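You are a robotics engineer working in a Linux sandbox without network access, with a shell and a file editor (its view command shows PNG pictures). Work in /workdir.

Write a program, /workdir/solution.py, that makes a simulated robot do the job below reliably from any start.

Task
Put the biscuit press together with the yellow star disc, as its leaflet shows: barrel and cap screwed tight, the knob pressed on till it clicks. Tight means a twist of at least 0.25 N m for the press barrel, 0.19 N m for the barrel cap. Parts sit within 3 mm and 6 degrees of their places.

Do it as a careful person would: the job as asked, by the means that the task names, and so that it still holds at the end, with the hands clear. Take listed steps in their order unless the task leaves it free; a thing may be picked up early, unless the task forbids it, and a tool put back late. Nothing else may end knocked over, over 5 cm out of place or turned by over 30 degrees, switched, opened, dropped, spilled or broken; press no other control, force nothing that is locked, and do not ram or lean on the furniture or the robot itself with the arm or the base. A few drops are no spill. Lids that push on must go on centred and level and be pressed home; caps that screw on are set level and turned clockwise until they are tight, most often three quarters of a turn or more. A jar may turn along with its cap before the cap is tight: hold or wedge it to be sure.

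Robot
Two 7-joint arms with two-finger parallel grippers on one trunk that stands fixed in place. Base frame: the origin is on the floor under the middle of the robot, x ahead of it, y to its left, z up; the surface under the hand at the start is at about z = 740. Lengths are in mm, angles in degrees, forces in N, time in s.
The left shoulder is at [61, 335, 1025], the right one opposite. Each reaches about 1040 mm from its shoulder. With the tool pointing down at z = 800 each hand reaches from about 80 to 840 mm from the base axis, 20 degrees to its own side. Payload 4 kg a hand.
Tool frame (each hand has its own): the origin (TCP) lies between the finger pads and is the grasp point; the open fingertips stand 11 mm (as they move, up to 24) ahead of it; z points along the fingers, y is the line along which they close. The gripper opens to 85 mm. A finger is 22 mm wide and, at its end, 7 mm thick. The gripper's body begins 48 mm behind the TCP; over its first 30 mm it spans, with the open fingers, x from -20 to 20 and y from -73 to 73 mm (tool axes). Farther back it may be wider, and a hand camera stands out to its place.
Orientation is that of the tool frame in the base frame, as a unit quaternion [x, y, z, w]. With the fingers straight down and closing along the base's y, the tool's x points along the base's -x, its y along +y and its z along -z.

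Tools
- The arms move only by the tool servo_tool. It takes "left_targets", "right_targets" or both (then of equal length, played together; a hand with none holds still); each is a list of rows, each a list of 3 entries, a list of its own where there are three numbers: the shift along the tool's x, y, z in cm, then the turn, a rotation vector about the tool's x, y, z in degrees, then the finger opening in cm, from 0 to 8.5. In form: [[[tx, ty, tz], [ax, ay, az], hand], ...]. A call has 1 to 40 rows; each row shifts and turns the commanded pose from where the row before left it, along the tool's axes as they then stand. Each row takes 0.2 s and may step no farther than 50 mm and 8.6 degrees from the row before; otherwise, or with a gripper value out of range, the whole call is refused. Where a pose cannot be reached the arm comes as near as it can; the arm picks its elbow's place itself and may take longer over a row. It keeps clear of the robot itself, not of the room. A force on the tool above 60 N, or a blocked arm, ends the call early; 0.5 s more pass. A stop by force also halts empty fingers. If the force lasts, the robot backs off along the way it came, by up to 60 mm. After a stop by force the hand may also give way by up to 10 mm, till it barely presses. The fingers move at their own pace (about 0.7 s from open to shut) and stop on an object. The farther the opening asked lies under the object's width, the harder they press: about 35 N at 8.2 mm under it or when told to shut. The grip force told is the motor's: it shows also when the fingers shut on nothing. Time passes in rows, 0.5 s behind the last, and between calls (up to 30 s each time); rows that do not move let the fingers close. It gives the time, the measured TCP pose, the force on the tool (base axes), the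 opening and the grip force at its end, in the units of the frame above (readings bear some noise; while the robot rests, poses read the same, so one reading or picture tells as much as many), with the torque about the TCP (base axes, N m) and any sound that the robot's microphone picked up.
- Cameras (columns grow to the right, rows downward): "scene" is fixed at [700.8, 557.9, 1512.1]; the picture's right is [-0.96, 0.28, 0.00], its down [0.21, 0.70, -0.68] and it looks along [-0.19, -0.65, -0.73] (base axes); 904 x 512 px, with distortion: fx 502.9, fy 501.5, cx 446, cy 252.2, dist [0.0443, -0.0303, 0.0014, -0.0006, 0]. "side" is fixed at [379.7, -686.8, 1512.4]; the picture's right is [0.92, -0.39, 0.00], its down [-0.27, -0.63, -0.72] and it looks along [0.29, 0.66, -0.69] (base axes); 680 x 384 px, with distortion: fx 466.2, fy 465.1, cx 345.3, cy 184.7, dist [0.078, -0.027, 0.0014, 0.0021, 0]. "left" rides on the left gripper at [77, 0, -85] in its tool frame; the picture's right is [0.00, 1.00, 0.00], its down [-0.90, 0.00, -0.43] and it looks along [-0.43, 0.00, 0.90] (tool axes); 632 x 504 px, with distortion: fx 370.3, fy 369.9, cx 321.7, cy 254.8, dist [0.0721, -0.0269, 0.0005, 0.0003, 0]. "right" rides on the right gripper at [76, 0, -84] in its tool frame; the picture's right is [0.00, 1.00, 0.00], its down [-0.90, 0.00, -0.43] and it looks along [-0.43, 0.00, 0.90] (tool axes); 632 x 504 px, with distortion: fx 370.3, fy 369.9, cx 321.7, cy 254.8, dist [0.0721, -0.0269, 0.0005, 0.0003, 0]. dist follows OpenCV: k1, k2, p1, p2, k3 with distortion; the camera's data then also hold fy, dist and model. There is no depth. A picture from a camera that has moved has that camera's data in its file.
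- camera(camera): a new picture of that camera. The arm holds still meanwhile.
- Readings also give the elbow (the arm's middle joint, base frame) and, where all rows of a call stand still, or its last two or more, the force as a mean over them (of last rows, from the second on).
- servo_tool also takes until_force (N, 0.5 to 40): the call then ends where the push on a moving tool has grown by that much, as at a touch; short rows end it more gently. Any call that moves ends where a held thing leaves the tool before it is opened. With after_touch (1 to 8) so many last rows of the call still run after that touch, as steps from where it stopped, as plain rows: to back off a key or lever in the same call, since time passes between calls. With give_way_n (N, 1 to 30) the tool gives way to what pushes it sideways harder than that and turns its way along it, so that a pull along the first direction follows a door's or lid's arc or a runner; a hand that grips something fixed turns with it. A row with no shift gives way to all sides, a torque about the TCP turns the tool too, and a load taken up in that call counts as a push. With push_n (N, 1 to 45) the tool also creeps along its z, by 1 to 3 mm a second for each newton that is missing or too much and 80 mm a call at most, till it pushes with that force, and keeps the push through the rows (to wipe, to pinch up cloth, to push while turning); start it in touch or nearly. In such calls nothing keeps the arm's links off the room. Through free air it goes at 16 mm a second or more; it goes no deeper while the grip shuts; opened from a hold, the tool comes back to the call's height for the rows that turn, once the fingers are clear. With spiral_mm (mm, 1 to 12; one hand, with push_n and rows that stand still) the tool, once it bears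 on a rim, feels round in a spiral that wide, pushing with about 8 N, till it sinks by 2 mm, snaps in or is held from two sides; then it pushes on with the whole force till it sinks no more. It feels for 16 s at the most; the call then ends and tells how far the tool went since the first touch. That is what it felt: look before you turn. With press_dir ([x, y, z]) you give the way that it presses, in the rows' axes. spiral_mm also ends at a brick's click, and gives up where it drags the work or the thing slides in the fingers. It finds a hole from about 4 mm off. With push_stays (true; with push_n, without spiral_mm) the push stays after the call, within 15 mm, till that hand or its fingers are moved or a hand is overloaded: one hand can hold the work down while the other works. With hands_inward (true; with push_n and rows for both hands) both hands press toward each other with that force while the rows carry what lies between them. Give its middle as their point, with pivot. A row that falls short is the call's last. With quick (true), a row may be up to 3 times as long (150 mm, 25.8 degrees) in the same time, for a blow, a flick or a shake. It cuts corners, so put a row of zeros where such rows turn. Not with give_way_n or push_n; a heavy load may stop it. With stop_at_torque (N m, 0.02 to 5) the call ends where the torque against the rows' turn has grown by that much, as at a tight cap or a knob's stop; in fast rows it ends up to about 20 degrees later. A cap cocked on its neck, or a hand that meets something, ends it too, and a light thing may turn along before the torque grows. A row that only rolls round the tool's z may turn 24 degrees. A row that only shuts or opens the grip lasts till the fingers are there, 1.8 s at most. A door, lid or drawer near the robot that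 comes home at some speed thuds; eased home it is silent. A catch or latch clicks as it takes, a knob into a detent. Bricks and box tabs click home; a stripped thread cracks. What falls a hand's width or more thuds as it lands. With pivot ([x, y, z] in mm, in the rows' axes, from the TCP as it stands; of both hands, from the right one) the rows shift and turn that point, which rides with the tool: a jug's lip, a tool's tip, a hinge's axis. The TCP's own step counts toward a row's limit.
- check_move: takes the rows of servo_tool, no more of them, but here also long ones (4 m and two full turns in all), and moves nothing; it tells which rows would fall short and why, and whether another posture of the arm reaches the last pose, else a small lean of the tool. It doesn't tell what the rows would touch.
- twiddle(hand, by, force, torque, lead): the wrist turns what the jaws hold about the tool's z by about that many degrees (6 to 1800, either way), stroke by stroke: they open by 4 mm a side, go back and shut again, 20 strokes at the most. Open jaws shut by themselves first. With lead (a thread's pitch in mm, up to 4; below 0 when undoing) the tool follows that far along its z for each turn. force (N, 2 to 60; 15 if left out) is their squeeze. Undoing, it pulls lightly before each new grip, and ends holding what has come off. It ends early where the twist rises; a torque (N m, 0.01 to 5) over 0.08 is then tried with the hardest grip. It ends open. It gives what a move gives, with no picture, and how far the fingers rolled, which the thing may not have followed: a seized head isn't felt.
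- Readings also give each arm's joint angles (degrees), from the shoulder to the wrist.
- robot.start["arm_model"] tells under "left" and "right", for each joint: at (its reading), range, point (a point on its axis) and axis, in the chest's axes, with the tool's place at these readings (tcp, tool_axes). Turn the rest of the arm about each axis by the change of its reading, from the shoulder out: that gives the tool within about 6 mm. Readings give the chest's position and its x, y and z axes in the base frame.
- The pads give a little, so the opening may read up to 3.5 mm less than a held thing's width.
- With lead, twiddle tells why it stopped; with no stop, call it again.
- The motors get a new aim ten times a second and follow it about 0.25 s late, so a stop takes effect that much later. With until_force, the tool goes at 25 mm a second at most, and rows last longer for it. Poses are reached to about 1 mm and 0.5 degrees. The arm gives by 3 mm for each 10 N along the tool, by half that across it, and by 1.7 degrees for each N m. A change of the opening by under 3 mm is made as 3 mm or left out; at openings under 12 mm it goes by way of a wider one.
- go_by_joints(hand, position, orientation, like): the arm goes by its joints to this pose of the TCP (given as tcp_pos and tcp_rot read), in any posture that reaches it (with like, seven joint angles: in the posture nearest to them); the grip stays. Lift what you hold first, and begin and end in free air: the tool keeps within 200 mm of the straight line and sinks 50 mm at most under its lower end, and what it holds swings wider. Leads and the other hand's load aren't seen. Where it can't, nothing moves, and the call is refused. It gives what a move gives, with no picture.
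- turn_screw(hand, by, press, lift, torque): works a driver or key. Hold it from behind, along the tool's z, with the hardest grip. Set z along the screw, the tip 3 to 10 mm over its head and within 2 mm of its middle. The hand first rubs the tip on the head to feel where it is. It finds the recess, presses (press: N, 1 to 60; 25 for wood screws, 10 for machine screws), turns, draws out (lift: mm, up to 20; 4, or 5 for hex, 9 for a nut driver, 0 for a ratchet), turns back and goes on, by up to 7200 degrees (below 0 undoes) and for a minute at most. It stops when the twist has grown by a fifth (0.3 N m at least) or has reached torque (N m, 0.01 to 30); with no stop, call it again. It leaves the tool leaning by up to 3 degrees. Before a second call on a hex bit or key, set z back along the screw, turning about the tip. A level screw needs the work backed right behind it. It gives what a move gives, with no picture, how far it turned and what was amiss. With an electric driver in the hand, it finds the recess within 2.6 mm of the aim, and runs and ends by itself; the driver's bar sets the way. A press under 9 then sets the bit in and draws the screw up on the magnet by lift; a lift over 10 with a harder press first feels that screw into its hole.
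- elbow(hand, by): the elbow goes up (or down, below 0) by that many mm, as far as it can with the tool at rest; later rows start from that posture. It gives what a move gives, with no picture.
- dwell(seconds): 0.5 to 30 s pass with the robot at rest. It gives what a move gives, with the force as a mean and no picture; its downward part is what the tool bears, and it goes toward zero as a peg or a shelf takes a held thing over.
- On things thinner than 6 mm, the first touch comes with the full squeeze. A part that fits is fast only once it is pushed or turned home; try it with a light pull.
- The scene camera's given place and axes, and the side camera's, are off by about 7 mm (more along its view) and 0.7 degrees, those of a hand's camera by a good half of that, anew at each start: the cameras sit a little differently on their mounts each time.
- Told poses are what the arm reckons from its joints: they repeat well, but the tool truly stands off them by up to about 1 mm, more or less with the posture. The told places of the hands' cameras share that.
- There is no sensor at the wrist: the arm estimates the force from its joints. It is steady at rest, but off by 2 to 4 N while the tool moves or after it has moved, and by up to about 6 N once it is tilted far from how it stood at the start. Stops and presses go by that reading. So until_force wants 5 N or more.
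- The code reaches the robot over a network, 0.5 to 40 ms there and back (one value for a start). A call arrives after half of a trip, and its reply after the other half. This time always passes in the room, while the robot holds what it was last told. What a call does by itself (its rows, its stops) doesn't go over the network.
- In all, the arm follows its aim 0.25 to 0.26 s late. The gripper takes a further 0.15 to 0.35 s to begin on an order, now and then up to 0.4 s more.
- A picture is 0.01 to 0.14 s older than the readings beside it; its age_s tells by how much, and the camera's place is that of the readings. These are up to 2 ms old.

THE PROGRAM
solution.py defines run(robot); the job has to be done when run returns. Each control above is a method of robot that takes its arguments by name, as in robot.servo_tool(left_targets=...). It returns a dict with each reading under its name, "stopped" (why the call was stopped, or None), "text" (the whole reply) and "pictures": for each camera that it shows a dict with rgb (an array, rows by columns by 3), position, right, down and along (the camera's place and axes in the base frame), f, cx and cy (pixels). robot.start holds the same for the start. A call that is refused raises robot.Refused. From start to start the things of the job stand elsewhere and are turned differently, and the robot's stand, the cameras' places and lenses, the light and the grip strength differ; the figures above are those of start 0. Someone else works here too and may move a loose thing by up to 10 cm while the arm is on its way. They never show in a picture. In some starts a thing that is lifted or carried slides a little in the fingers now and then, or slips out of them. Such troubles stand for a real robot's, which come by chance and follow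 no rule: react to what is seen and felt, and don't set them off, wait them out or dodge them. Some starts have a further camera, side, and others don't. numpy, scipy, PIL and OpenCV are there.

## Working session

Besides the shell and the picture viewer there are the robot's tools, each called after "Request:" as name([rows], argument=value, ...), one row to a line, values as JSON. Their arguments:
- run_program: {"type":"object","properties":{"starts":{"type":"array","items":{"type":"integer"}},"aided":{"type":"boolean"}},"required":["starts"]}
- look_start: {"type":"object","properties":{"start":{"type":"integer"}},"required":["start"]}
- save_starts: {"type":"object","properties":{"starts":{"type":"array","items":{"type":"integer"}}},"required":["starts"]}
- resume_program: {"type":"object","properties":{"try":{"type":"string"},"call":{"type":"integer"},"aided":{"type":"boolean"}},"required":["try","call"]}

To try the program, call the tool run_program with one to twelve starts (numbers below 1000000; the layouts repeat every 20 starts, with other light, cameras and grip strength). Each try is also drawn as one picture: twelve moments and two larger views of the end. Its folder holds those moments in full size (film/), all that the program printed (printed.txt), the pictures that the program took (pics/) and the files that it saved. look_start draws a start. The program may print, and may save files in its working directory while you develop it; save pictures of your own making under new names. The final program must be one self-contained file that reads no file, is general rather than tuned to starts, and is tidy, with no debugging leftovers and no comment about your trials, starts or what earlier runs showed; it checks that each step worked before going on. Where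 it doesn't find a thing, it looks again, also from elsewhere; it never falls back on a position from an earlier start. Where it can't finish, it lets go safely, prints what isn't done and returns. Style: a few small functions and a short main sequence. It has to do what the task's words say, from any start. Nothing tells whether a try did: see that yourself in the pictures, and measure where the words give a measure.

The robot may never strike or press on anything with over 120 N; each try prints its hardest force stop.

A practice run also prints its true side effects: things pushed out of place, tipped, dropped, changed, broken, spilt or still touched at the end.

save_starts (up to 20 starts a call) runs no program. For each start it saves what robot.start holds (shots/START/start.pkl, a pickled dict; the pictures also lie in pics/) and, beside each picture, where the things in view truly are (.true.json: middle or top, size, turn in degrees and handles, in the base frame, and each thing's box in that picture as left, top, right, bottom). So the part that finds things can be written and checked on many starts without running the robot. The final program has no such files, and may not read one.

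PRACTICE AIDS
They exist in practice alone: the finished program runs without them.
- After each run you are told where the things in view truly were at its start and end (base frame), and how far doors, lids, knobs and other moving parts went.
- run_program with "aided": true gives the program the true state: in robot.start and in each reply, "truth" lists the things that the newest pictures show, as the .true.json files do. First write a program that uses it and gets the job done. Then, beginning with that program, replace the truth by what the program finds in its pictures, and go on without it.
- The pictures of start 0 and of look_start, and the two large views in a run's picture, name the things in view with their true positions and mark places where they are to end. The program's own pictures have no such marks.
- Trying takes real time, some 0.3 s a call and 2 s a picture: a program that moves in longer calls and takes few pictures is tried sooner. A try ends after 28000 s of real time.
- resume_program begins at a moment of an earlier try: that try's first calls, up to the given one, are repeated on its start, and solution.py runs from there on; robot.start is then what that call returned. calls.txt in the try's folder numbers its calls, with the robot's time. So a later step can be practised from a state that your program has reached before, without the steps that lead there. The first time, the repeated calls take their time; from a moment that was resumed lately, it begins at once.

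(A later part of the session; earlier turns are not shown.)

View /workdir/dev/m1.png

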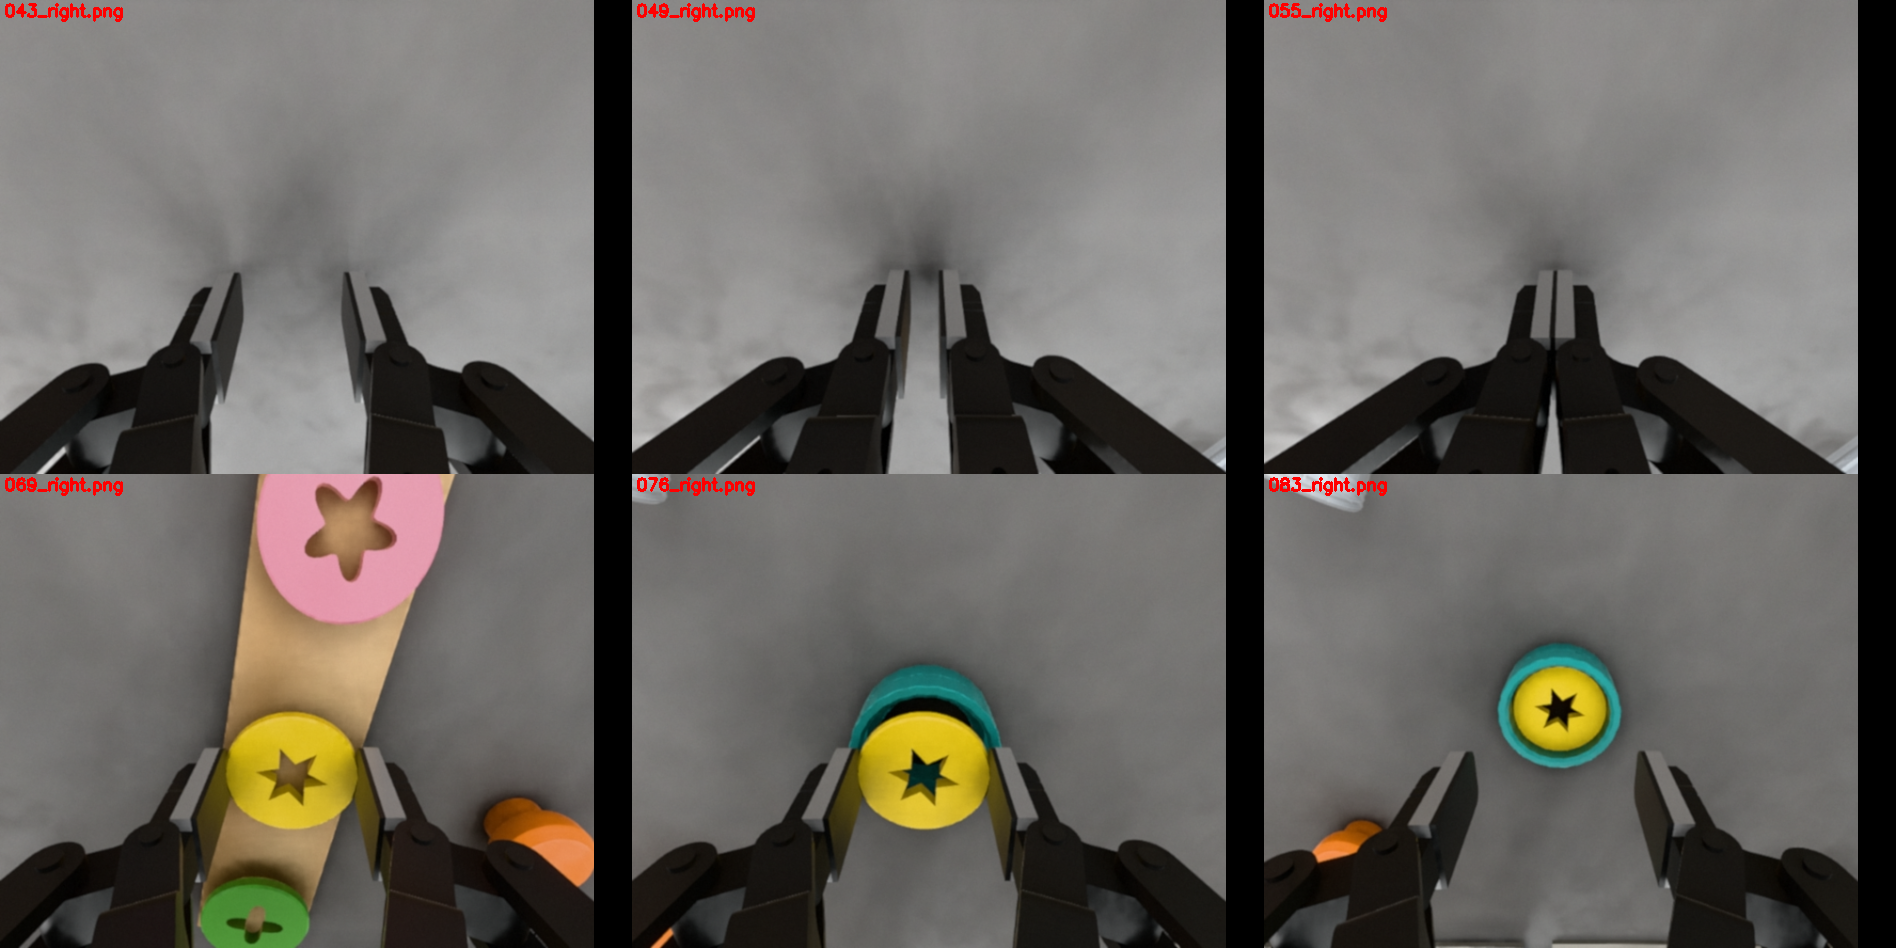

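View /workdir/dev/m2.png

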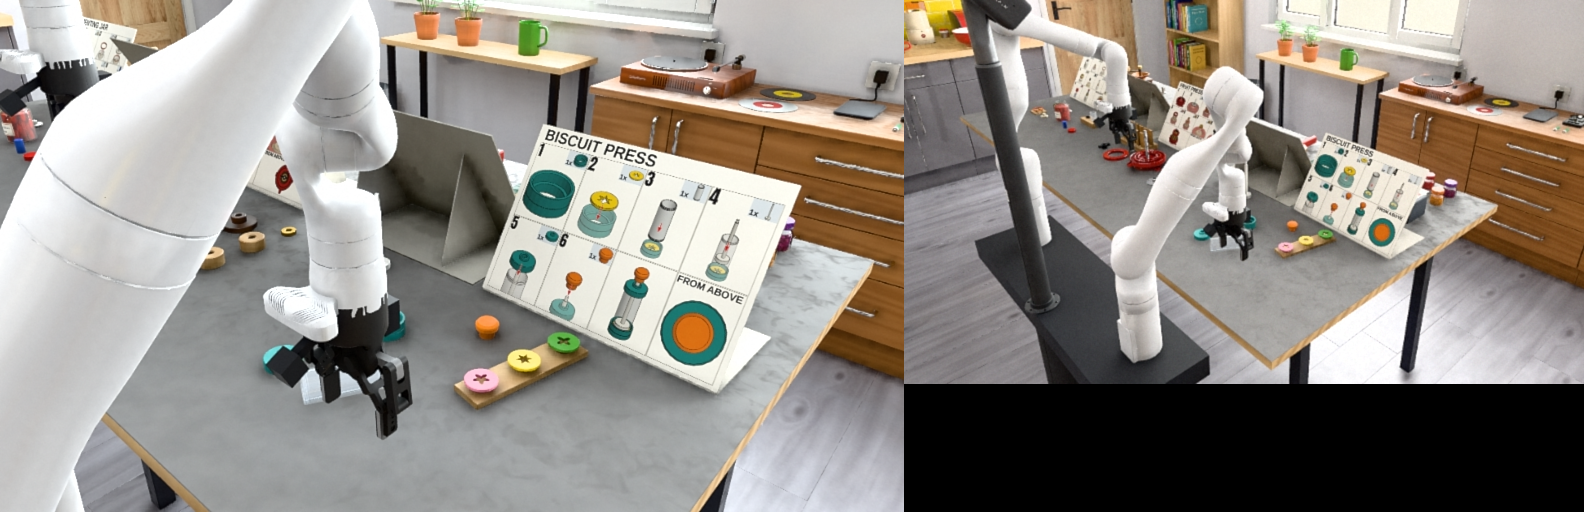

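```bash
cd /workdir; cat > dev/lib0.py <<'E'
import numpy as np, cv2, pickle
from scipy.spatial.transform import Rotation as Rot
np.set_printoptions(precision=2,suppress=True,linewidth=200)
DOWN=np.diag([-1.,1,-1])
def rz(a): return Rot.from_euler('z',a,degrees=True).as_matrix()
def ry(a): return Rot.from_euler('y',a,degrees=True).as_matrix()
def rx(a): return Rot.from_euler('x',a,degrees=True).as_matrix()
STD=('time','left_','right_','chest',"right joints","left joints")
def extra(r): return ' | '.join(l for l in r['text'].split('\n') if not l.startswith(STD))
class Arm:
    def __init__(s,robot,side):
        s.robot,s.side=robot,side; s.last=robot.start; s.grip=min(85,s.last[side+'_gripper_width']); s.sync()
    def sync(s): s.cp,s.cR=s.p,s.R
    def get(s,k): return np.array(s.last[s.side+'_'+k])
    @property
    def p(s): return s.get('tcp_pos')
    @property
    def R(s): return Rot.from_quat(s.get('tcp_rot')).as_matrix()
    def rows(s,p,R,mm=40,deg=8):
        p0,R0=s.cp,s.cR
        p=np.array(p,float)
        rv=Rot.from_matrix(R0.T@R).as_rotvec()
        n=int(max(1,np.ceil(np.linalg.norm(p-p0)/mm),np.ceil(np.degrees(np.linalg.norm(rv))/deg)))
        out=[]
        for i in range(n):
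            Ri=R0@Rot.from_rotvec(rv*i/n).as_matrix()
            out.append([list(Ri.T@(p-p0)/n/10),list(np.degrees(rv/n)),s.grip/10])
        return out
    def show(s,tag):
        r=s.last
        print(s.side[0].upper(),tag,s.p,'yaw %.1f'%np.degrees(np.arctan2(-s.R[1,0],-s.R[0,0])),'F',s.get('wrist_force'),'T',s.get('ft_torque'),'w',s.get('gripper_width'),s.get('gripper_force'),'t',r['time'],'J',s.get('joint angles').round().astype(int),extra(r)[:330])
    def run(s,rows,**kw):
        for i in range(0,len(rows),40):
            s.last=s.robot.servo_tool(**{s.side+'_targets':rows[i:i+40]},**kw)
            if s.last['stopped']: break
        return s.last
    def move(s,p,R=None,mm=40,deg=8,grip=None,**kw):
        if grip is not None: s.grip=grip
        R=s.cR if R is None else R
        p=np.array(p,float)
        r=s.run(s.rows(p,R,mm,deg),**kw)
        if r['stopped']:
            d=p-s.cp; d/=np.linalg.norm(d)+1e-9
            s.cp=s.cp+d*((s.p-s.cp)@d)
        else: s.cp,s.cR=p,R
        s.show('move %s'%p)
        return r
    def still(s,n=1,grip=None,**kw):
        if grip is not None: s.grip=grip
        r=s.run([[[0,0,0],[0,0,0],s.grip/10]]*n,**kw)
        if kw: s.sync()
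        s.show('still')
        return r
    def roll(s,deg,step=12,dz=0,**kw):
        n=int(np.ceil(abs(deg)/step))
        r=s.run([[[0,0,dz/n/10],[0,0,deg/n],s.grip/10]]*n,**kw)
        if r['stopped'] or 'push_n' in kw: s.sync()
        else: s.cR=s.cR@rz(deg); s.cp=s.cp+s.cR[:,2]*dz
        s.show('roll %s'%deg); return r
    def twiddle(s,**kw):
        s.last=s.robot.twiddle(hand=s.side,**kw); s.sync(); s.grip=float(s.get('gripper_width')); s.show('twiddle'); return s.last
    def look(s):
        r=s.robot.camera(camera=s.side); return r
def T(r,name):
    for t in r['truth'] if isinstance(r['truth'],list) else r['truth']['things']:
        if name in t['name']: return t
def tr(robot,*names,cam='scene'):
    r=robot.camera(camera=cam)
    for n in names:
        t=T(r,n); print('    TRUTH',n,t and {k:v for k,v in t.items() if k not in ('name','size','box')})
    return r
E
cat dev/lib0.py > solution.py; cat >> solution.py <<'E'
def run(robot):
    R=Arm(robot,'right'); L=Arm(robot,'left')
    f=np.array([638,-73,740.]); b=np.array([494,-139,763.5]); yaw=-30
    ax=rz(yaw)@[1,0,0]; a=30
    Rp=rz(yaw)@ry(a)@DOWN
    g=b+ax*30-Rp[:,2]*2
    R.move(g+[0,0,90],Rp,grip=70); R.move(g,Rp); R.still(1,grip=0); R.look()
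    R.move(g+[0,0,170])
    Rq=rz(30)@ry(a-90)@DOWN
    off=Rq@Rp.T@(g-(b-ax*57.5))
    R.move(f+[-60,-40,60]+off,Rq); R.move(f+[0,0,35]+off,Rq); tr(robot,'press barrel'); R.look()
    R.move(f+[0,0,10]+off,Rq,mm=1.5,until_force=6); tr(robot,'press barrel','foot'); R.look()
    R.still(1,grip=75); R.move(R.cp-Rq[:,2]*70); tr(robot,'press barrel','foot')
    R.move(f+[-40,-20,220],rz(30)@DOWN); R.move(f+[0,0,200],rz(20)@DOWN); R.look()
    R.move(f+[0,0,132]); R.still(1,grip=0); tr(robot,'press barrel','foot')
    R.still(3,push_n=10)
    for i in range(6):
        R.roll(50,push_n=10,stop_at_torque=0.35); tr(robot,'press barrel','foot')
E
```

```text
(no output)
```

Request:
resume_program(try="runs/003_start5", call=71, aided=true)

```text
start 5: the program ran to its end; ended at 102 s after 34 calls; force stops 0; side effects: bp barrel is still touched; picture: runs/004_start5/film.png
truly, at the start (base frame, mm): biscuit press foot middle [638.0, -73.0, 752.0], turned -77.0 degrees; yellow star disc middle [694.0, -295.0, 761.0], turned 78.0 degrees; press plunger middle [778.0, 93.0, 813.0], turned -135.0 degrees; press barrel middle [494.0, -139.0, 763.0], turned -30.0 degrees; barrel cap middle [479.0, -22.0, 750.0], turned -105.0 degrees; plunger knob middle [733.0, -197.0, 754.0], turned -58.0 degrees; pressing block middle [580.0, 335.0, 752.0], turned 90.0 degrees; pink flower disc middle [618.0, -279.0, 761.0], turned 78.0 degrees; pressing block middle [670.0, 335.0, 752.0], turned 90.0 degrees; disc rest middle [694.0, -295.0, 749.0], turned 168.0 degrees
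truly, at the end (base frame, mm): biscuit press foot middle [640.0, -74.0, 753.0], turned -88.0 degrees; yellow star disc middle [641.0, -74.0, 755.0], turned 68.0 degrees; press plunger middle [778.0, 93.0, 813.0], turned -135.0 degrees; press barrel middle [639.0, -74.0, 818.0], turned 6.0 degrees; barrel cap middle [479.0, -22.0, 750.0], turned -105.0 degrees; plunger knob middle [733.0, -197.0, 754.0], turned -58.0 degrees; pink flower disc middle [618.0, -279.0, 761.0], turned 78.0 degrees; disc rest middle [694.0, -295.0, 749.0], turned 168.0 degrees; green clover disc middle [770.0, -312.0, 761.0], turned 78.0 degrees; pressing block middle [580.0, 335.0, 752.0], turned 90.0 degrees; strainer plate middle [590.0, 440.0, 748.0], turned 90.0 degrees; pressing block middle [670.0, 335.0, 752.0], turned 90.0 degrees; carton leaflet middle [936.0, 130.0, 873.0], turned 90.0 degrees; biscuit press leaflet middle [930.0, -314.0, 873.0], turned -92.0 degrees; pressing plate middle [710.0, 440.0, 753.0], turned 90.0 degrees; thrust collar middle [755.0, 335.0, 744.0], turned 90.0 degrees
-0.3  9.4] T [-0.06  0.02 -0.06] w 46.4 24.7 t 92.8 J [ 42  58  47  56 141 -80  17] 
R roll 50 [639.1 -71.9 871.3] yaw -29.9 F [-0.6  2.6  9.3] T [-0.24 -0.15  0.  ] w 46.4 24.4 t 94.6 J [ 45  60  56  57 133 -82 -30] 
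    TRUTH press barrel {'centre': [640.0, -72.0, 819.0], 'yaw': 160.0, 'tilt': 0, 'foot_top_z': [762.0, 877.0]}
    TRUTH foot {'centre': [640.0, -72.0, 753.0], 'yaw': -82.0, 'tilt': 0, 'foot_top_z': [740.0, 765.0]}
R roll 50 [639.8 -71.8 871. ] yaw -79.6 F [ 0.5  3.  10.9] T [-0.1  -0.17  0.16] w 46.4 24.3 t 96.5 J [ 46  63  63  56 127 -85 -78] 
    TRUTH press barrel {'centre': [640.0, -73.0, 819.0], 'yaw': 110.0, 'tilt': 0, 'foot_top_z': [761.0, 876.0]}
    TRUTH foot {'centre': [640.0, -72.0, 753.0], 'yaw': -83.0, 'tilt': 0, 'foot_top_z': [740.0, 765.0]}
R roll 50 [640.  -72.8 870.5] yaw -129.9 F [1.2 2.  9.5] T [-0.15 -0.06  0.09] w 46.4 25.3 t 98.3 J [  48   65   70   57  121  -88 -126] 
    TRUTH press barrel {'centre': [640.0, -73.0, 819.0], 'yaw': 59.0, 'tilt': 0, 'foot_top_z': [761.0, 876.0]}
    TRUTH foot {'centre': [640.0, -73.0, 753.0], 'yaw': -85.0, 'tilt': 0, 'foot_top_z': [740.0, 765.0]}
R roll 50 [639.7 -73.3 870.3] yaw -179.8 F [ 1.7 -0.3 10.1] T [-0.15 -0.06  0.09] w 46.4 24.0 t 100.1 J [  49   67   76   58  117  -90 -174] 
    TRUTH press barrel {'centre': [639.0, -74.0, 818.0], 'yaw': 10.0, 'tilt': 1, 'foot_top_z': [760.0, 876.0]}
    TRUTH foot {'centre': [640.0, -74.0, 753.0], 'yaw': -87.0, 'tilt': 1, 'foot_top_z': [740.0, 766.0]}
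R roll 50 [638.5 -74.2 867.1] yaw 175.4 F [ 0.5 -0.9  6. ] T [-0.19  0.12  0.14] w 46.0 24.6 t 100.9 J [  50   72   86   57  107  -97 -177] right hand out of reach, approached as far as the arm can: row 1 (row 1: joint 7 at its end (1 is at the shoulder); short by 0.0 mm and 5.0 degrees)
    TRUTH press barrel {'centre': [639.0, -74.0, 818.0], 'yaw': 6.0, 'tilt': 1, 'foot_top_z': [761.0, 876.0]}
    TRUTH foot {'centre': [640.0, -74.0, 753.0], 'yaw': -88.0, 'tilt': 0, 'foot_top_z': [740.0, 765.0]}
R roll 50 [638.5 -74.1 867.1] yaw 175.3 F [ 0.4 -0.7  6.1] T [-0.18  0.07  0.14] w 46.0 24.6 t 101.7 J [  50   72   86   57  107  -97 -177] right hand out of reach, approached as far as the arm can: row 1 (row 1: joint 7 at its end (1 is at the shoulder); short by 0.0 mm and 10.0 degrees)
    TRUTH press barrel {'centre': [639.0, -74.0, 818.0], 'yaw': 6.0, 'tilt': 1, 'foot_top_z': [761.0, 876.0]}
    TRUTH foot {'centre': [640.0, -74.0, 753.0], 'yaw': -88.0, 'tilt': 0, 'foot_top_z': [740.0, 765.0]}
```

```bash
cd /workdir; d=$(ls -d runs/* | tail -1); echo $d; cut -c1-330 $d/printed.txt | head -32; ls $d/pics | grep png | tr '\n' ' '; cat $d/calls.txt | tail -36 | tr '\n' ';'
```

```text
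runs/004_start5
R move [ 520.85 -154.5   855.23] [ 520.9 -153.9  856.3] yaw -29.7 F [0.3 1.8 1.1] T [-0.29 -0.01  0.1 ] w 70.4 0.1 t 68.7 J [-12  62 -51  67  19  84 119] 
R move [ 520.85 -154.5   765.23] [ 521.1 -154.8  765.7] yaw -29.7 F [-1.5  0.6  2.4] T [-0.24 -0.32  0.06] w 70.4 0.1 t 69.8 J [-11  70 -48  69  23  76 121] 
R still [ 521.2 -154.9  765.8] yaw -29.9 F [-0.6  0.9  1.6] T [-0.27 -0.13  0.03] w 46.8 24.4 t 71.4 J [-12  70 -48  69  23  76 121] 
R move [ 520.85 -154.5   935.23] [ 521.7 -154.9  935.3] yaw -29.9 F [ 0.3  1.5 -0.6] T [-0.32 -0.05  0.04] w 46.8 24.9 t 72.9 J [-12  58 -54  61  17  94 118] 
R move [ 576.5  -113.87  888.5 ] [ 577.1 -114.   888.5] yaw 29.9 F [ 0.6 -2.6 -0.1] T [0.15 0.11 0.48] w 46.8 25.1 t 77.8 J [ 41  42  34 136  28 -62 153] 
R move [636.5  -73.87 863.5 ] [637.3 -73.2 862.8] yaw 29.6 F [-1.1 -1.1 -0.3] T [-0.05 -0.1   0.26] w 46.8 24.3 t 78.7 J [ 42  48  32 123  25 -54 149] 
    TRUTH press barrel {'centre': [639.0, -72.0, 832.0], 'yaw': -150.0, 'tilt': 0, 'foot_top_z': [774.0, 890.0]}
R move [636.5  -73.87 838.5 ] [636.2 -73.5 850.2] yaw 29.6 F [-0.1 -0.9  0.1] T [0.1  0.03 0.36] w 46.8 24.8 t 81.9 J [ 42  50  32 123  24 -56 149] stopped in row 13 (right hand): the force on the tool changed by as much as was asked; the commanded pose now lies on the row's line, as far along as the tool got
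    TRUTH press barrel {'centre': [638.0, -72.0, 819.0], 'yaw': -150.0, 'tilt': 0, 'foot_top_z': [762.0, 877.0]}
    TRUTH foot {'centre': [638.0, -72.0, 752.0], 'yaw': -77.0, 'tilt': 0, 'foot_top_z': [740.0, 765.0]}
R still [636.2 -73.5 850.2] yaw 29.6 F [ 0.  -1.  -0.4] T [0.11 0.01 0.37] w 75.6 0.1 t 83.3 J [ 42  50  32 123  24 -56 149] 
R move [ 584.   -104.18  885.2 ] [ 583.9 -103.8  885.5] yaw 30.1 F [-2.1 -0.7 -0.3] T [ 0.14 -0.16  0.18] w 75.6 0.0 t 84.2 J [ 42  43  34 134  27 -60 152] 
    TRUTH press barrel {'centre': [638.0, -72.0, 819.0], 'yaw': -150.0, 'tilt': 0, 'foot_top_z': [762.0, 877.0]}
    TRUTH foot {'centre': [638.0, -72.0, 752.0], 'yaw': -77.0, 'tilt': 0, 'foot_top_z': [740.0, 765.0]}
R move [598. -93. 960.] [598.7 -93.8 960.7] yaw 30.1 F [-1.7  0.7  1.2] T [-0.12 -0.24  0.08] w 75.6 0.0 t 88.1 J [ 45  47  48  62 147 -84  27] 
R move [638. -73. 940.] [638.4 -73.1 940.3] yaw 20.2 F [-0.3 -0.1  0.3] T [-0.13 -0.14  0.  ] w 75.6 0.0 t 89.0 J [ 41  55  48  49 143 -88  14] 
R move [638. -73. 872.] [638.2 -73.3 872.1] yaw 20.3 F [ 0.1 -0.3  1.9] T [ 0.08 -0.05 -0.01] w 75.6 0.0 t 89.9 J [ 42  58  47  57 141 -79  17] 
R still [637.8 -73.3 871.8] yaw 20.3 F [-0.4 -0.1  1.1] T [ 0.06 -0.12 -0.02] w 46.4 24.2 t 91.7 J [ 42  58  47  57 141 -79  17] 
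    TRUTH press barrel {'centre': [638.0, -73.0, 820.0], 'yaw': -150.0, 'tilt': 0, 'foot_top_z': [762.0, 877.0]}
    TRUTH foot {'centre': [638.0, -73.0, 753.0], 'yaw': -77.0, 'tilt': 0, 'foot_top_z': [740.0, 765.0]}
R still [638.2 -73.  871.7] yaw 20.3 F [-3.2 -0.3  9.4] T [-0.06  0.02 -0.06] w 46.4 24.7 t 92.8 J [ 42  58  47  56 141 -80  17] 
R roll 50 [639.1 -71.9 871.3] yaw -29.9 F [-0.6  2.6  9.3] T [-0.24 -0.15  0.  ] w 46.4 24.4 t 94.6 J [ 45  60  56  57 133 -82 -30] 
    TRUTH press barrel {'centre': [640.0, -72.0, 819.0], 'yaw': 160.0, 'tilt': 0, 'foot_top_z': [762.0, 877.0]}
    TRUTH foot {'centre': [640.0, -72.0, 753.0], 'yaw': -82.0, 'tilt': 0, 'foot_top_z': [740.0, 765.0]}
R roll 50 [639.8 -71.8 871. ] yaw -79.6 F [ 0.5  3.  10.9] T [-0.1  -0.17  0.16] w 46.4 24.3 t 96.5 J [ 46  63  63  56 127 -85 -78] 
    TRUTH press barrel {'centre': [640.0, -73.0, 819.0], 'yaw': 110.0, 'tilt': 0, 'foot_top_z': [761.0, 876.0]}
    TRUTH foot {'centre': [640.0, -72.0, 753.0], 'yaw': -83.0, 'tilt': 0, 'foot_top_z': [740.0, 765.0]}
R roll 50 [640.  -72.8 870.5] yaw -129.9 F [1.2 2.  9.5] T [-0.15 -0.06  0.09] w 46.4 25.3 t 98.3 J [  48   65   70   57  121  -88 -126] 
    TRUTH press barrel {'centre': [640.0, -73.0, 819.0], 'yaw': 59.0, 'tilt': 0, 'foot_top_z': [761.0, 876.0]}
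    TRUTH foot {'centre': [640.0, -73.0, 753.0], 'yaw': -85.0, 'tilt': 0, 'foot_top_z': [740.0, 765.0]}
R roll 50 [639.7 -73.3 870.3] yaw -179.8 F [ 1.7 -0.3 10.1] T [-0.15 -0.06  0.09] w 46.4 24.0 t 100.1 J [  49   67   76   58  117  -90 -174] 
    TRUTH press barrel {'centre': [639.0, -74.0, 818.0], 'yaw': 10.0, 'tilt': 1, 'foot_top_z': [760.0, 876.0]}
084_right.png 089_right.png 094_scene.png 095_right.png 097_scene.png 098_right.png 101_scene.png 104_right.png 108_scene.png 111_scene.png 113_scene.png 115_scene.png 117_scene.png 119_scene.png 121_scene.png 70 66.9 s servo_tool;71 66.9 s camera;72 68.7 s servo_tool;73 69.8 s servo_tool;74 71.4 s servo_tool;75 71.4 s camera;76 72.9 s servo_tool;77 77.8 s servo_tool;78 78.7 s servo_tool;79 78.8 s camera;80 78.8 s camera;81 81.9 s servo_tool;82 81.9 s camera;83 81.9 s camera;84 83.3 s servo_tool;85 84.2 s servo_tool;86 84.2 s camera;87 88.1 s servo_tool;88 89.0 s servo_tool;89 89.0 s camera;90 89.9 s servo_tool;91 91.7 s servo_tool;92 91.7 s camera;93 92.8 s servo_tool;94 94.6 s servo_tool;95 94.6 s camera;96 96.5 s servo_tool;97 96.5 s camera;98 98.3 s servo_tool;99 98.3 s camera;100 100.1 s servo_tool;101 100.1 s camera;102 100.9 s servo_tool;103 100.9 s camera;104 101.7 s servo_tool;105 101.7 s camera;
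```

View /workdir/runs/004_start5/film.png

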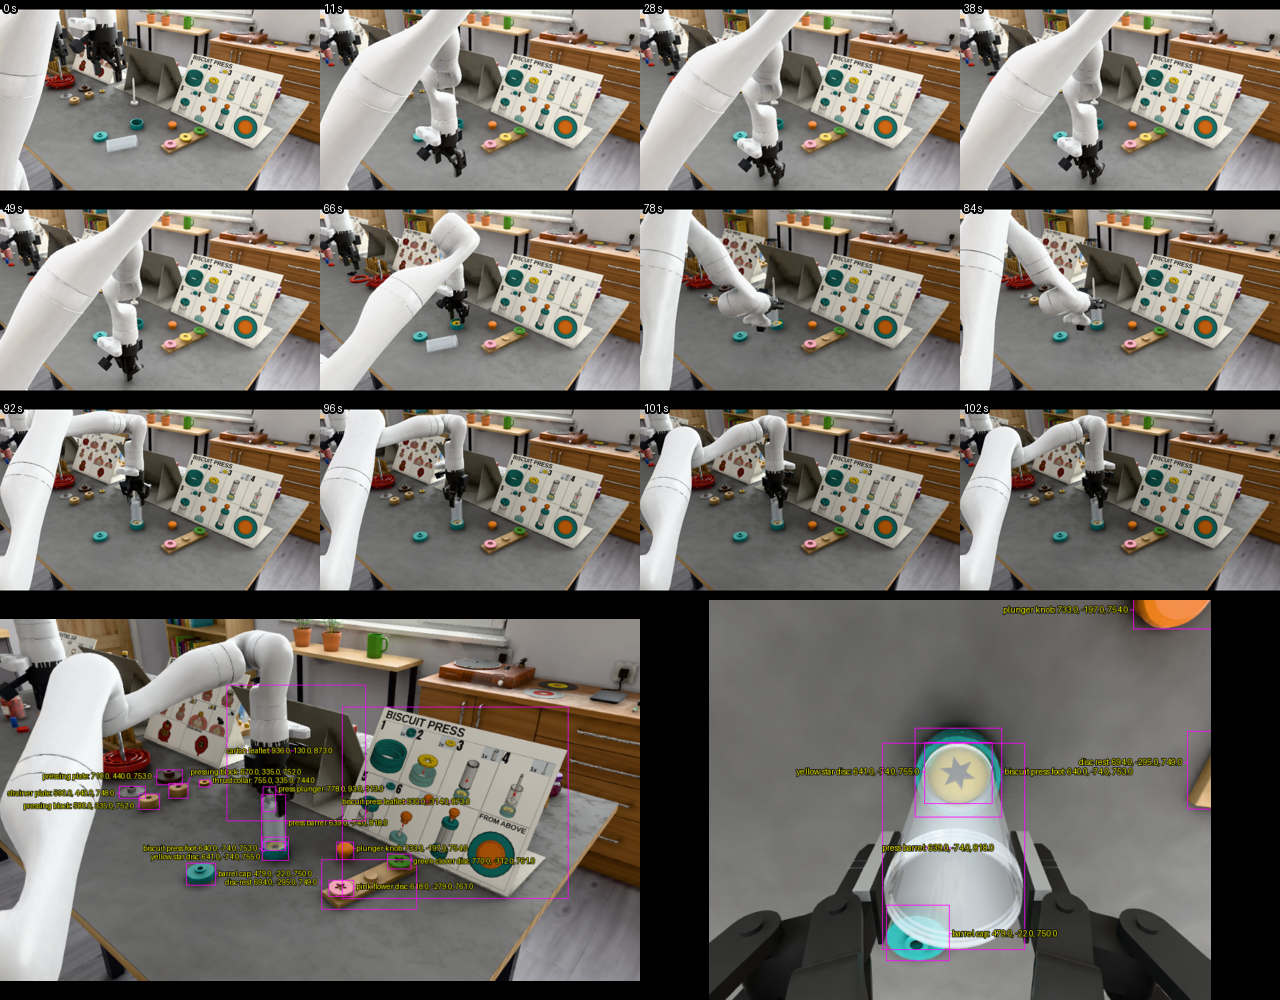

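```bash
cd /workdir; cat dev/lib0.py > solution.py; cat >> solution.py <<'E'
def run(robot):
    R=Arm(robot,'right'); L=Arm(robot,'left')
    R.grip=0
    f=np.array([640,-74,740.])
    for k in range(3):
        R.still(1,grip=70); R.sync()
        R.move(f+[0,0,130],rz(-170)@DOWN)
        R.move(f+[0,0,130],rz(-80)@DOWN,deg=20)
        R.move(f+[0,0,130],rz(20)@DOWN,deg=20)
        R.still(1,grip=0)
        R.still(3,push_n=10)
        for i in range(4):
            R.roll(45,step=6,push_n=10,stop_at_torque=0.35); tr(robot,'press barrel','foot')
E
sed -i 's/deg=20)/deg=8)/' solution.py
```

```text
(no output)
```

Request:
resume_program(try="runs/004_start5", call=101, aided=true)

```text
start 5: the program ran to its end; ended at 161 s after 42 calls; force stops 0; side effects: bp barrel is still touched; picture: runs/005_start5/film.png
truly, at the start (base frame, mm): biscuit press foot middle [638.0, -73.0, 752.0], turned -77.0 degrees; yellow star disc middle [694.0, -295.0, 761.0], turned 78.0 degrees; press plunger middle [778.0, 93.0, 813.0], turned -135.0 degrees; press barrel middle [494.0, -139.0, 763.0], turned -30.0 degrees; barrel cap middle [479.0, -22.0, 750.0], turned -105.0 degrees; plunger knob middle [733.0, -197.0, 754.0], turned -58.0 degrees; pressing block middle [580.0, 335.0, 752.0], turned 90.0 degrees; pink flower disc middle [618.0, -279.0, 761.0], turned 78.0 degrees; pressing block middle [670.0, 335.0, 752.0], turned 90.0 degrees; disc rest middle [694.0, -295.0, 749.0], turned 168.0 degrees
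truly, at the end (base frame, mm): biscuit press foot middle [638.0, -76.0, 752.0], turned -96.0 degrees; yellow star disc middle [639.0, -76.0, 754.0], turned 59.0 degrees; press plunger middle [778.0, 93.0, 813.0], turned -135.0 degrees; press barrel middle [638.0, -76.0, 814.0], turned -170.0 degrees; barrel cap middle [479.0, -22.0, 750.0], turned -105.0 degrees; plunger knob middle [733.0, -197.0, 754.0], turned -58.0 degrees; pink flower disc middle [618.0, -279.0, 761.0], turned 78.0 degrees; disc rest middle [694.0, -295.0, 749.0], turned 168.0 degrees; green clover disc middle [770.0, -312.0, 761.0], turned 78.0 degrees; pressing block middle [580.0, 335.0, 752.0], turned 90.0 degrees; strainer plate middle [590.0, 440.0, 748.0], turned 90.0 degrees; pressing block middle [670.0, 335.0, 752.0], turned 90.0 degrees; carton leaflet middle [936.0, 130.0, 873.0], turned 90.0 degrees; biscuit press leaflet middle [930.0, -314.0, 873.0], turned -92.0 degrees; pressing plate middle [710.0, 440.0, 753.0], turned 90.0 degrees; thrust collar middle [755.0, 335.0, 744.0], turned 90.0 degrees
  71   58  120  -88 -155] 
    TRUTH press barrel {'centre': [638.0, -75.0, 816.0], 'yaw': 10.0, 'tilt': 1, 'foot_top_z': [758.0, 874.0]}
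    TRUTH foot {'centre': [638.0, -74.0, 753.0], 'yaw': -88.0, 'tilt': 1, 'foot_top_z': [740.0, 766.0]}
R still [640.2 -74.2 862.3] yaw -159.9 F [-1.3  0.4  0.5] T [-0.02 -0.33  0.02] w 70.4 0.1 t 142.3 J [  48   66   71   57  120  -88 -155] 
R move [640. -74. 870.] [636.6 -73.7 862.9] yaw -170.2 F [-0.5  0.4  0.8] T [-0.14 -0.16  0.06] w 70.4 0.0 t 143.2 J [  48   67   72   58  119  -89 -165] 
R move [640. -74. 870.] [636.9 -73.8 862.8] yaw -80.2 F [-0.5  0.5  2.5] T [-0.06 -0.09  0.01] w 70.4 0.1 t 146.1 J [ 46  62  60  57 130 -83 -79] 
R move [640. -74. 870.] [637.2 -74.  862.8] yaw 19.9 F [-0.1  0.7  1.6] T [-0.05 -0.07  0.02] w 70.4 0.1 t 149.2 J [ 40  58  42  57 144 -78  15] 
R still [637.3 -74.1 862.9] yaw 19.9 F [-0.1  0.5  1.8] T [-0.03 -0.09  0.02] w 46.4 24.7 t 151.0 J [ 40  58  42  57 144 -78  15] 
R still [637.4 -74.2 862.8] yaw 19.9 F [-1.5 -1.1 10.3] T [-0.06  0.09  0.05] w 46.4 25.1 t 152.1 J [ 40  58  42  57 144 -78  15] 
R roll 45 [637.8 -72.6 862.9] yaw -25.0 F [-0.7  0.5  9.5] T [0.09 0.1  0.06] w 46.4 24.5 t 154.2 J [ 43  59  51  57 137 -80 -26] 
    TRUTH press barrel {'centre': [639.0, -73.0, 815.0], 'yaw': -35.0, 'tilt': 0, 'foot_top_z': [758.0, 873.0]}
    TRUTH foot {'centre': [639.0, -74.0, 753.0], 'yaw': -89.0, 'tilt': 0, 'foot_top_z': [740.0, 765.0]}
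R roll 45 [638.2 -72.5 862.5] yaw -69.8 F [0.4 1.  9.6] T [ 0.06 -0.33  0.13] w 46.4 24.6 t 156.3 J [ 46  61  58  58 130 -82 -68] 
    TRUTH press barrel {'centre': [639.0, -74.0, 815.0], 'yaw': -80.0, 'tilt': 0, 'foot_top_z': [758.0, 873.0]}
    TRUTH foot {'centre': [639.0, -74.0, 752.0], 'yaw': -89.0, 'tilt': 0, 'foot_top_z': [740.0, 765.0]}
R roll 45 [639.5 -72.4 862. ] yaw -115.0 F [2.7 0.7 7.7] T [-0.08 -0.36  0.03] w 46.4 25.3 t 158.5 J [  47   64   65   58  125  -84 -111] 
    TRUTH press barrel {'centre': [639.0, -74.0, 815.0], 'yaw': -125.0, 'tilt': 0, 'foot_top_z': [757.0, 872.0]}
    TRUTH foot {'centre': [638.0, -74.0, 753.0], 'yaw': -89.0, 'tilt': 0, 'foot_top_z': [740.0, 765.0]}
R roll 45 [640.1 -75.4 861.9] yaw -159.7 F [ 1.8 -0.7  9.1] T [-0.32 -0.19  0.11] w 46.4 24.6 t 160.6 J [  48   66   71   58  120  -88 -155] 
    TRUTH press barrel {'centre': [638.0, -76.0, 814.0], 'yaw': -170.0, 'tilt': 0, 'foot_top_z': [757.0, 872.0]}
    TRUTH foot {'centre': [638.0, -76.0, 752.0], 'yaw': -96.0, 'tilt': 0, 'foot_top_z': [740.0, 765.0]}
```

```bash
cd /workdir; d=$(ls -d runs/* | tail -1); echo $d; cut -c1-330 $d/printed.txt | grep -v "R move" | head -30
```

```text
runs/005_start5
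R still [639.9 -73.6 870.5] yaw -179.8 F [0.2 0.6 1. ] T [-0.16 -0.08  0.06] w 70.4 0.0 t 101.9 J [  49   67   75   58  117  -90 -174] 
R still [637.8 -73.9 863. ] yaw 19.9 F [0.5 0.5 1.8] T [-0.02  0.08 -0.04] w 46.0 24.9 t 110.9 J [ 41  58  45  57 142 -78  16] 
R still [638.1 -74.2 862.8] yaw 20.0 F [-1.  -1.2 10.2] T [-0.01  0.28  0.01] w 46.0 25.1 t 112.0 J [ 41  58  45  57 142 -78  16] 
R roll 45 [638.7 -72.8 862.4] yaw -24.6 F [-0.7  0.7  9.4] T [-0.05  0.11  0.01] w 46.0 24.8 t 114.1 J [ 43  60  52  57 135 -80 -25] 
    TRUTH press barrel {'centre': [640.0, -74.0, 818.0], 'yaw': -35.0, 'tilt': 0, 'foot_top_z': [760.0, 876.0]}
    TRUTH foot {'centre': [640.0, -74.0, 753.0], 'yaw': -87.0, 'tilt': 0, 'foot_top_z': [740.0, 765.0]}
R roll 45 [639.5 -71.7 862.1] yaw -69.6 F [ 0.3  2.3 10.1] T [-0.1  -0.35  0.09] w 46.0 24.8 t 116.3 J [ 46  62  60  58 129 -82 -68] 
    TRUTH press barrel {'centre': [640.0, -74.0, 818.0], 'yaw': -80.0, 'tilt': 0, 'foot_top_z': [760.0, 875.0]}
    TRUTH foot {'centre': [640.0, -74.0, 753.0], 'yaw': -88.0, 'tilt': 0, 'foot_top_z': [740.0, 765.0]}
R roll 45 [640.5 -72.  861.8] yaw -114.9 F [2.6 1.6 9.3] T [-0.15 -0.45  0.14] w 46.0 25.3 t 118.4 J [  48   64   66   58  124  -85 -111] 
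    TRUTH press barrel {'centre': [639.0, -74.0, 817.0], 'yaw': -125.0, 'tilt': 0, 'foot_top_z': [760.0, 875.0]}
    TRUTH foot {'centre': [639.0, -74.0, 752.0], 'yaw': -88.0, 'tilt': 0, 'foot_top_z': [740.0, 765.0]}
R roll 45 [640.8 -73.7 861.3] yaw -159.9 F [ 3.5  1.6 10.9] T [-0.41 -0.2   0.04] w 46.0 24.5 t 120.7 J [  48   67   72   58  119  -88 -155] 
    TRUTH press barrel {'centre': [639.0, -74.0, 817.0], 'yaw': -170.0, 'tilt': 0, 'foot_top_z': [759.0, 875.0]}
    TRUTH foot {'centre': [639.0, -74.0, 753.0], 'yaw': -87.0, 'tilt': 0, 'foot_top_z': [740.0, 765.0]}
R still [640.8 -73.8 861.3] yaw -159.9 F [-0.4  1.   1.9] T [-0.21 -0.1   0.  ] w 70.4 0.3 t 122.3 J [  48   67   72   58  119  -88 -155] 
R still [637.6 -74.2 863.7] yaw 20.0 F [-0.2  0.5  1.1] T [-0.13 -0.07  0.07] w 46.0 24.7 t 131.0 J [ 40  58  43  57 144 -78  15] 
R still [637.8 -74.4 863.6] yaw 20.0 F [-1.8 -1.3  9.8] T [-0.12  0.11  0.1 ] w 46.0 24.9 t 132.1 J [ 40  58  43  56 144 -78  16] 
R roll 45 [637.9 -72.7 863.4] yaw -25.0 F [-0.8  0.1 10.7] T [-0.11 -0.04  0.1 ] w 46.0 24.8 t 134.2 J [ 43  60  51  57 136 -80 -26] 
    TRUTH press barrel {'centre': [639.0, -74.0, 817.0], 'yaw': 145.0, 'tilt': 0, 'foot_top_z': [759.0, 874.0]}
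    TRUTH foot {'centre': [639.0, -74.0, 753.0], 'yaw': -88.0, 'tilt': 0, 'foot_top_z': [740.0, 765.0]}
R roll 45 [638.9 -71.9 863.2] yaw -69.7 F [0.  1.1 7.8] T [ 0.16 -0.36  0.01] w 46.0 24.6 t 136.4 J [ 46  62  59  58 130 -82 -68] 
    TRUTH press barrel {'centre': [639.0, -74.0, 816.0], 'yaw': 100.0, 'tilt': 0, 'foot_top_z': [759.0, 874.0]}
    TRUTH foot {'centre': [639.0, -74.0, 753.0], 'yaw': -88.0, 'tilt': 0, 'foot_top_z': [740.0, 765.0]}
R roll 45 [639.8 -71.9 862.7] yaw -114.7 F [ 0.9  0.6 10.3] T [-0.07 -0.59  0.07] w 46.0 24.5 t 138.5 J [  47   64   66   58  125  -85 -111] 
    TRUTH press barrel {'centre': [639.0, -74.0, 816.0], 'yaw': 55.0, 'tilt': 0, 'foot_top_z': [758.0, 873.0]}
    TRUTH foot {'centre': [639.0, -74.0, 752.0], 'yaw': -89.0, 'tilt': 0, 'foot_top_z': [740.0, 765.0]}
R roll 45 [640.2 -74.2 862.4] yaw -159.9 F [1.4 0.6 9.2] T [-0.06 -0.4   0.07] w 46.0 25.2 t 140.7 J [  48   66   71   58  120  -88 -155] 
    TRUTH press barrel {'centre': [638.0, -75.0, 816.0], 'yaw': 10.0, 'tilt': 1, 'foot_top_z': [758.0, 874.0]}
    TRUTH foot {'centre': [638.0, -74.0, 753.0], 'yaw': -88.0, 'tilt': 1, 'foot_top_z': [740.0, 766.0]}
```

```bash
cd /workdir; cat dev/lib0.py > solution.py; cat >> solution.py <<'E'
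def run(robot):
    R=Arm(robot,'right'); L=Arm(robot,'left')
    R.grip=0
    R.still(2); 
    R.still(1,grip=70); R.sync(); R.still(2)
    R.move(R.cp+[0,0,1]); R.move(R.cp+[0,0,5]); R.sync()
    f=np.array([638,-76,740.])
    R.move(f+[0,0,130],rz(-70)@DOWN)
    R.move(f+[0,0,130],rz(20)@DOWN)
    R.still(1,grip=0)
    R.still(3,push_n=40)
    for i in range(7):
        R.roll(10,step=2,push_n=40); tr(robot,'press barrel','foot')
    for i in range(6):
        R.roll(-10,step=2,push_n=45); tr(robot,'press barrel','foot')
E
```

```text
(no output)
```

Request:
resume_program(try="runs/005_start5", call=143, aided=true)

```text
start 5: the program ran to its end; ended at 194 s after 35 calls; force stops 0; side effects: bp barrel is still touched; picture: runs/006_start5/film.png
truly, at the start (base frame, mm): biscuit press foot middle [638.0, -73.0, 752.0], turned -77.0 degrees; yellow star disc middle [694.0, -295.0, 761.0], turned 78.0 degrees; press plunger middle [778.0, 93.0, 813.0], turned -135.0 degrees; press barrel middle [494.0, -139.0, 763.0], turned -30.0 degrees; barrel cap middle [479.0, -22.0, 750.0], turned -105.0 degrees; plunger knob middle [733.0, -197.0, 754.0], turned -58.0 degrees; pressing block middle [580.0, 335.0, 752.0], turned 90.0 degrees; pink flower disc middle [618.0, -279.0, 761.0], turned 78.0 degrees; pressing block middle [670.0, 335.0, 752.0], turned 90.0 degrees; disc rest middle [694.0, -295.0, 749.0], turned 168.0 degrees
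truly, at the end (base frame, mm): biscuit press foot middle [646.0, -70.0, 752.0], turned -135.0 degrees; yellow star disc middle [647.0, -70.0, 754.0], turned 20.0 degrees; press plunger middle [778.0, 93.0, 813.0], turned -135.0 degrees; press barrel middle [645.0, -70.0, 815.0], turned -167.0 degrees; barrel cap middle [479.0, -22.0, 750.0], turned -105.0 degrees; plunger knob middle [733.0, -197.0, 754.0], turned -58.0 degrees; pink flower disc middle [618.0, -279.0, 761.0], turned 78.0 degrees; disc rest middle [694.0, -295.0, 749.0], turned 168.0 degrees; green clover disc middle [770.0, -312.0, 761.0], turned 78.0 degrees; pressing block middle [580.0, 335.0, 752.0], turned 90.0 degrees; strainer plate middle [590.0, 440.0, 748.0], turned 90.0 degrees; carton leaflet middle [936.0, 130.0, 873.0], turned 90.0 degrees; biscuit press leaflet middle [930.0, -314.0, 873.0], turned -92.0 degrees; pressing block middle [670.0, 335.0, 752.0], turned 90.0 degrees; pressing plate middle [710.0, 440.0, 753.0], turned 90.0 degrees; thrust collar middle [755.0, 335.0, 744.0], turned 90.0 degrees
0, 'tilt': 0, 'foot_top_z': [740.0, 765.0]}
R roll 10 [646.  -68.8 836.4] yaw -48.5 F [ 3.3  5.  38.9] T [ 0.08 -0.07  0.7 ] w 50.0 24.0 t 185.1 J [ 45  62  54  60 132 -76 -47] 
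    TRUTH press barrel {'centre': [646.0, -70.0, 814.0], 'yaw': 142.0, 'tilt': 0, 'foot_top_z': [757.0, 872.0]}
    TRUTH foot {'centre': [646.0, -70.0, 752.0], 'yaw': -136.0, 'tilt': 0, 'foot_top_z': [740.0, 765.0]}
R roll -10 [646.3 -69.2 834.8] yaw -41.1 F [ 1.8  4.8 41.8] T [ 0.08 -0.17 -0.45] w 52.0 23.2 t 186.6 J [ 44  62  53  60 133 -75 -40] 
    TRUTH press barrel {'centre': [646.0, -70.0, 814.0], 'yaw': 143.0, 'tilt': 0, 'foot_top_z': [757.0, 872.0]}
    TRUTH foot {'centre': [646.0, -70.0, 752.0], 'yaw': -136.0, 'tilt': 0, 'foot_top_z': [740.0, 765.0]}
R roll -10 [646.  -69.1 834.6] yaw -30.0 F [ 1.9  4.8 43.6] T [ 0.12  0.13 -0.04] w 52.0 23.0 t 188.1 J [ 44  61  51  60 134 -75 -30] 
    TRUTH press barrel {'centre': [646.0, -70.0, 814.0], 'yaw': 153.0, 'tilt': 0, 'foot_top_z': [757.0, 872.0]}
    TRUTH foot {'centre': [646.0, -70.0, 752.0], 'yaw': -135.0, 'tilt': 0, 'foot_top_z': [740.0, 765.0]}
R roll -10 [646.  -69.1 834.6] yaw -20.0 F [-0.9  3.1 44.7] T [ 0.32 -0.11  0.01] w 52.0 23.1 t 189.7 J [ 43  61  49  60 136 -74 -20] 
    TRUTH press barrel {'centre': [646.0, -70.0, 815.0], 'yaw': 163.0, 'tilt': 0, 'foot_top_z': [757.0, 872.0]}
    TRUTH foot {'centre': [646.0, -70.0, 752.0], 'yaw': -135.0, 'tilt': 0, 'foot_top_z': [740.0, 765.0]}
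R roll -10 [645.9 -69.1 834.6] yaw -9.8 F [-1.4  3.3 45.3] T [ 0.27 -0.15 -0.06] w 52.4 23.3 t 191.2 J [ 42  60  47  59 138 -74 -11] 
    TRUTH press barrel {'centre': [646.0, -70.0, 815.0], 'yaw': 173.0, 'tilt': 0, 'foot_top_z': [757.0, 872.0]}
    TRUTH foot {'centre': [646.0, -70.0, 752.0], 'yaw': -135.0, 'tilt': 0, 'foot_top_z': [740.0, 765.0]}
R roll -10 [645.8 -69.1 834.6] yaw -0.2 F [-1.   3.5 45. ] T [0.25 0.13 0.  ] w 52.4 23.1 t 192.7 J [ 41  60  45  59 139 -73  -2] 
    TRUTH press barrel {'centre': [646.0, -70.0, 815.0], 'yaw': -178.0, 'tilt': 0, 'foot_top_z': [757.0, 872.0]}
    TRUTH foot {'centre': [646.0, -70.0, 752.0], 'yaw': -135.0, 'tilt': 0, 'foot_top_z': [740.0, 765.0]}
R roll -10 [645.8 -69.2 834.7] yaw 10.0 F [ 0.2  3.  45.5] T [0.36 0.43 0.04] w 52.4 23.1 t 194.3 J [ 40  59  43  59 141 -73   8] 
    TRUTH press barrel {'centre': [645.0, -70.0, 815.0], 'yaw': -167.0, 'tilt': 0, 'foot_top_z': [757.0, 872.0]}
    TRUTH foot {'centre': [646.0, -70.0, 752.0], 'yaw': -135.0, 'tilt': 0, 'foot_top_z': [740.0, 765.0]}
```

```bash
cd /workdir; d=$(ls -d runs/* | tail -1); echo $d; cut -c1-330 $d/printed.txt | head -22
```

```text
runs/006_start5
R still [640.  -75.6 861.7] yaw -159.9 F [ 1.6 -0.7  9.3] T [-0.31 -0.21  0.07] w 46.4 25.1 t 161.6 J [  48   66   71   58  120  -88 -155] 
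R still [640.  -75.6 861.6] yaw -159.9 F [-0.7  1.2  0.3] T [-0.25 -0.12  0.02] w 70.4 0.1 t 163.1 J [  48   66   71   58  120  -88 -155] 
R still [640.  -75.6 861.7] yaw -159.9 F [-0.6  1.2  0.1] T [-0.24 -0.11  0.01] w 70.4 0.0 t 164.0 J [  48   66   71   58  120  -88 -155] 
R move [640.  -75.6 862.6] [637.  -73.9 855.5] yaw -159.9 F [-0.9  0.4  1.1] T [ 0.   -0.18  0.13] w 70.4 0.0 t 164.7 J [  48   66   70   58  120  -87 -154] 
R move [640.  -75.6 867.6] [636.9 -73.8 860.4] yaw -159.8 F [-0.9  0.4 -0.7] T [-0.07 -0.16 -0.08] w 70.4 0.1 t 165.4 J [  48   66   70   58  120  -88 -154] 
R move [638. -76. 870.] [638.4 -76.  869.6] yaw -69.8 F [-0.4  0.8  0.9] T [-0.22 -0.17 -0.02] w 70.4 0.0 t 168.3 J [ 45  61  58  57 132 -83 -69] 
R move [638. -76. 870.] [638.  -76.  870.1] yaw 19.9 F [-0.1  0.1  1.1] T [-0.02 -0.2  -0.04] w 70.4 0.0 t 171.2 J [ 40  57  42  57 145 -77  15] 
R still [638.  -75.9 870.4] yaw 19.9 F [ 0.2 -0.1  1.3] T [ 0.   -0.16 -0.04] w 46.4 24.8 t 173.1 J [ 40  57  42  57 145 -77  15] 
R still [639.7 -75.8 870.5] yaw 20.0 F [-6.9 -2.6 25.4] T [-0.01 -0.14  0.  ] w 46.4 25.0 t 174.2 J [ 40  57  42  57 145 -77  15] 
R roll 10 [640.9 -74.6 843.8] yaw 10.3 F [ 0.1  1.3 18. ] T [-0.31 -0.04  0.24] w 46.8 23.8 t 175.8 J [ 41  59  44  59 142 -74   7] 
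    TRUTH press barrel {'centre': [638.0, -75.0, 814.0], 'yaw': -176.0, 'tilt': 0, 'foot_top_z': [757.0, 872.0]}
    TRUTH foot {'centre': [638.0, -75.0, 752.0], 'yaw': -99.0, 'tilt': 0, 'foot_top_z': [740.0, 765.0]}
R roll 10 [642.  -73.2 840.7] yaw 0.6 F [-6.6 -1.3 39.4] T [-0.28 -0.28  0.44] w 47.2 24.4 t 177.3 J [ 42  59  45  60 140 -74  -2] 
    TRUTH press barrel {'centre': [639.0, -73.0, 814.0], 'yaw': 177.0, 'tilt': 0, 'foot_top_z': [757.0, 872.0]}
    TRUTH foot {'centre': [639.0, -73.0, 753.0], 'yaw': -104.0, 'tilt': 0, 'foot_top_z': [740.0, 765.0]}
R roll 10 [642.5 -71.5 839.7] yaw -9.1 F [-6.7  1.5 39.5] T [-0.27 -0.33  0.53] w 47.6 24.7 t 178.9 J [ 43  60  47  60 139 -74 -11] 
    TRUTH press barrel {'centre': [640.0, -71.0, 814.0], 'yaw': 170.0, 'tilt': 0, 'foot_top_z': [757.0, 872.0]}
    TRUTH foot {'centre': [640.0, -71.0, 752.0], 'yaw': -110.0, 'tilt': 0, 'foot_top_z': [740.0, 765.0]}
R roll 10 [642.6 -69.3 838.6] yaw -18.9 F [-4.3  4.1 37.8] T [-0.23 -0.42  0.49] w 48.0 24.2 t 180.5 J [ 44  60  49  60 137 -74 -20] 
    TRUTH press barrel {'centre': [641.0, -69.0, 814.0], 'yaw': 164.0, 'tilt': 0, 'foot_top_z': [757.0, 872.0]}
    TRUTH foot {'centre': [641.0, -69.0, 752.0], 'yaw': -116.0, 'tilt': 0, 'foot_top_z': [740.0, 765.0]}
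R roll 10 [644.3 -68.1 838.1] yaw -28.7 F [-0.9  4.7 38.8] T [-0.09 -0.31  0.55] w 48.8 24.7 t 182.0 J [ 44  61  51  60 135 -75 -29] 
```

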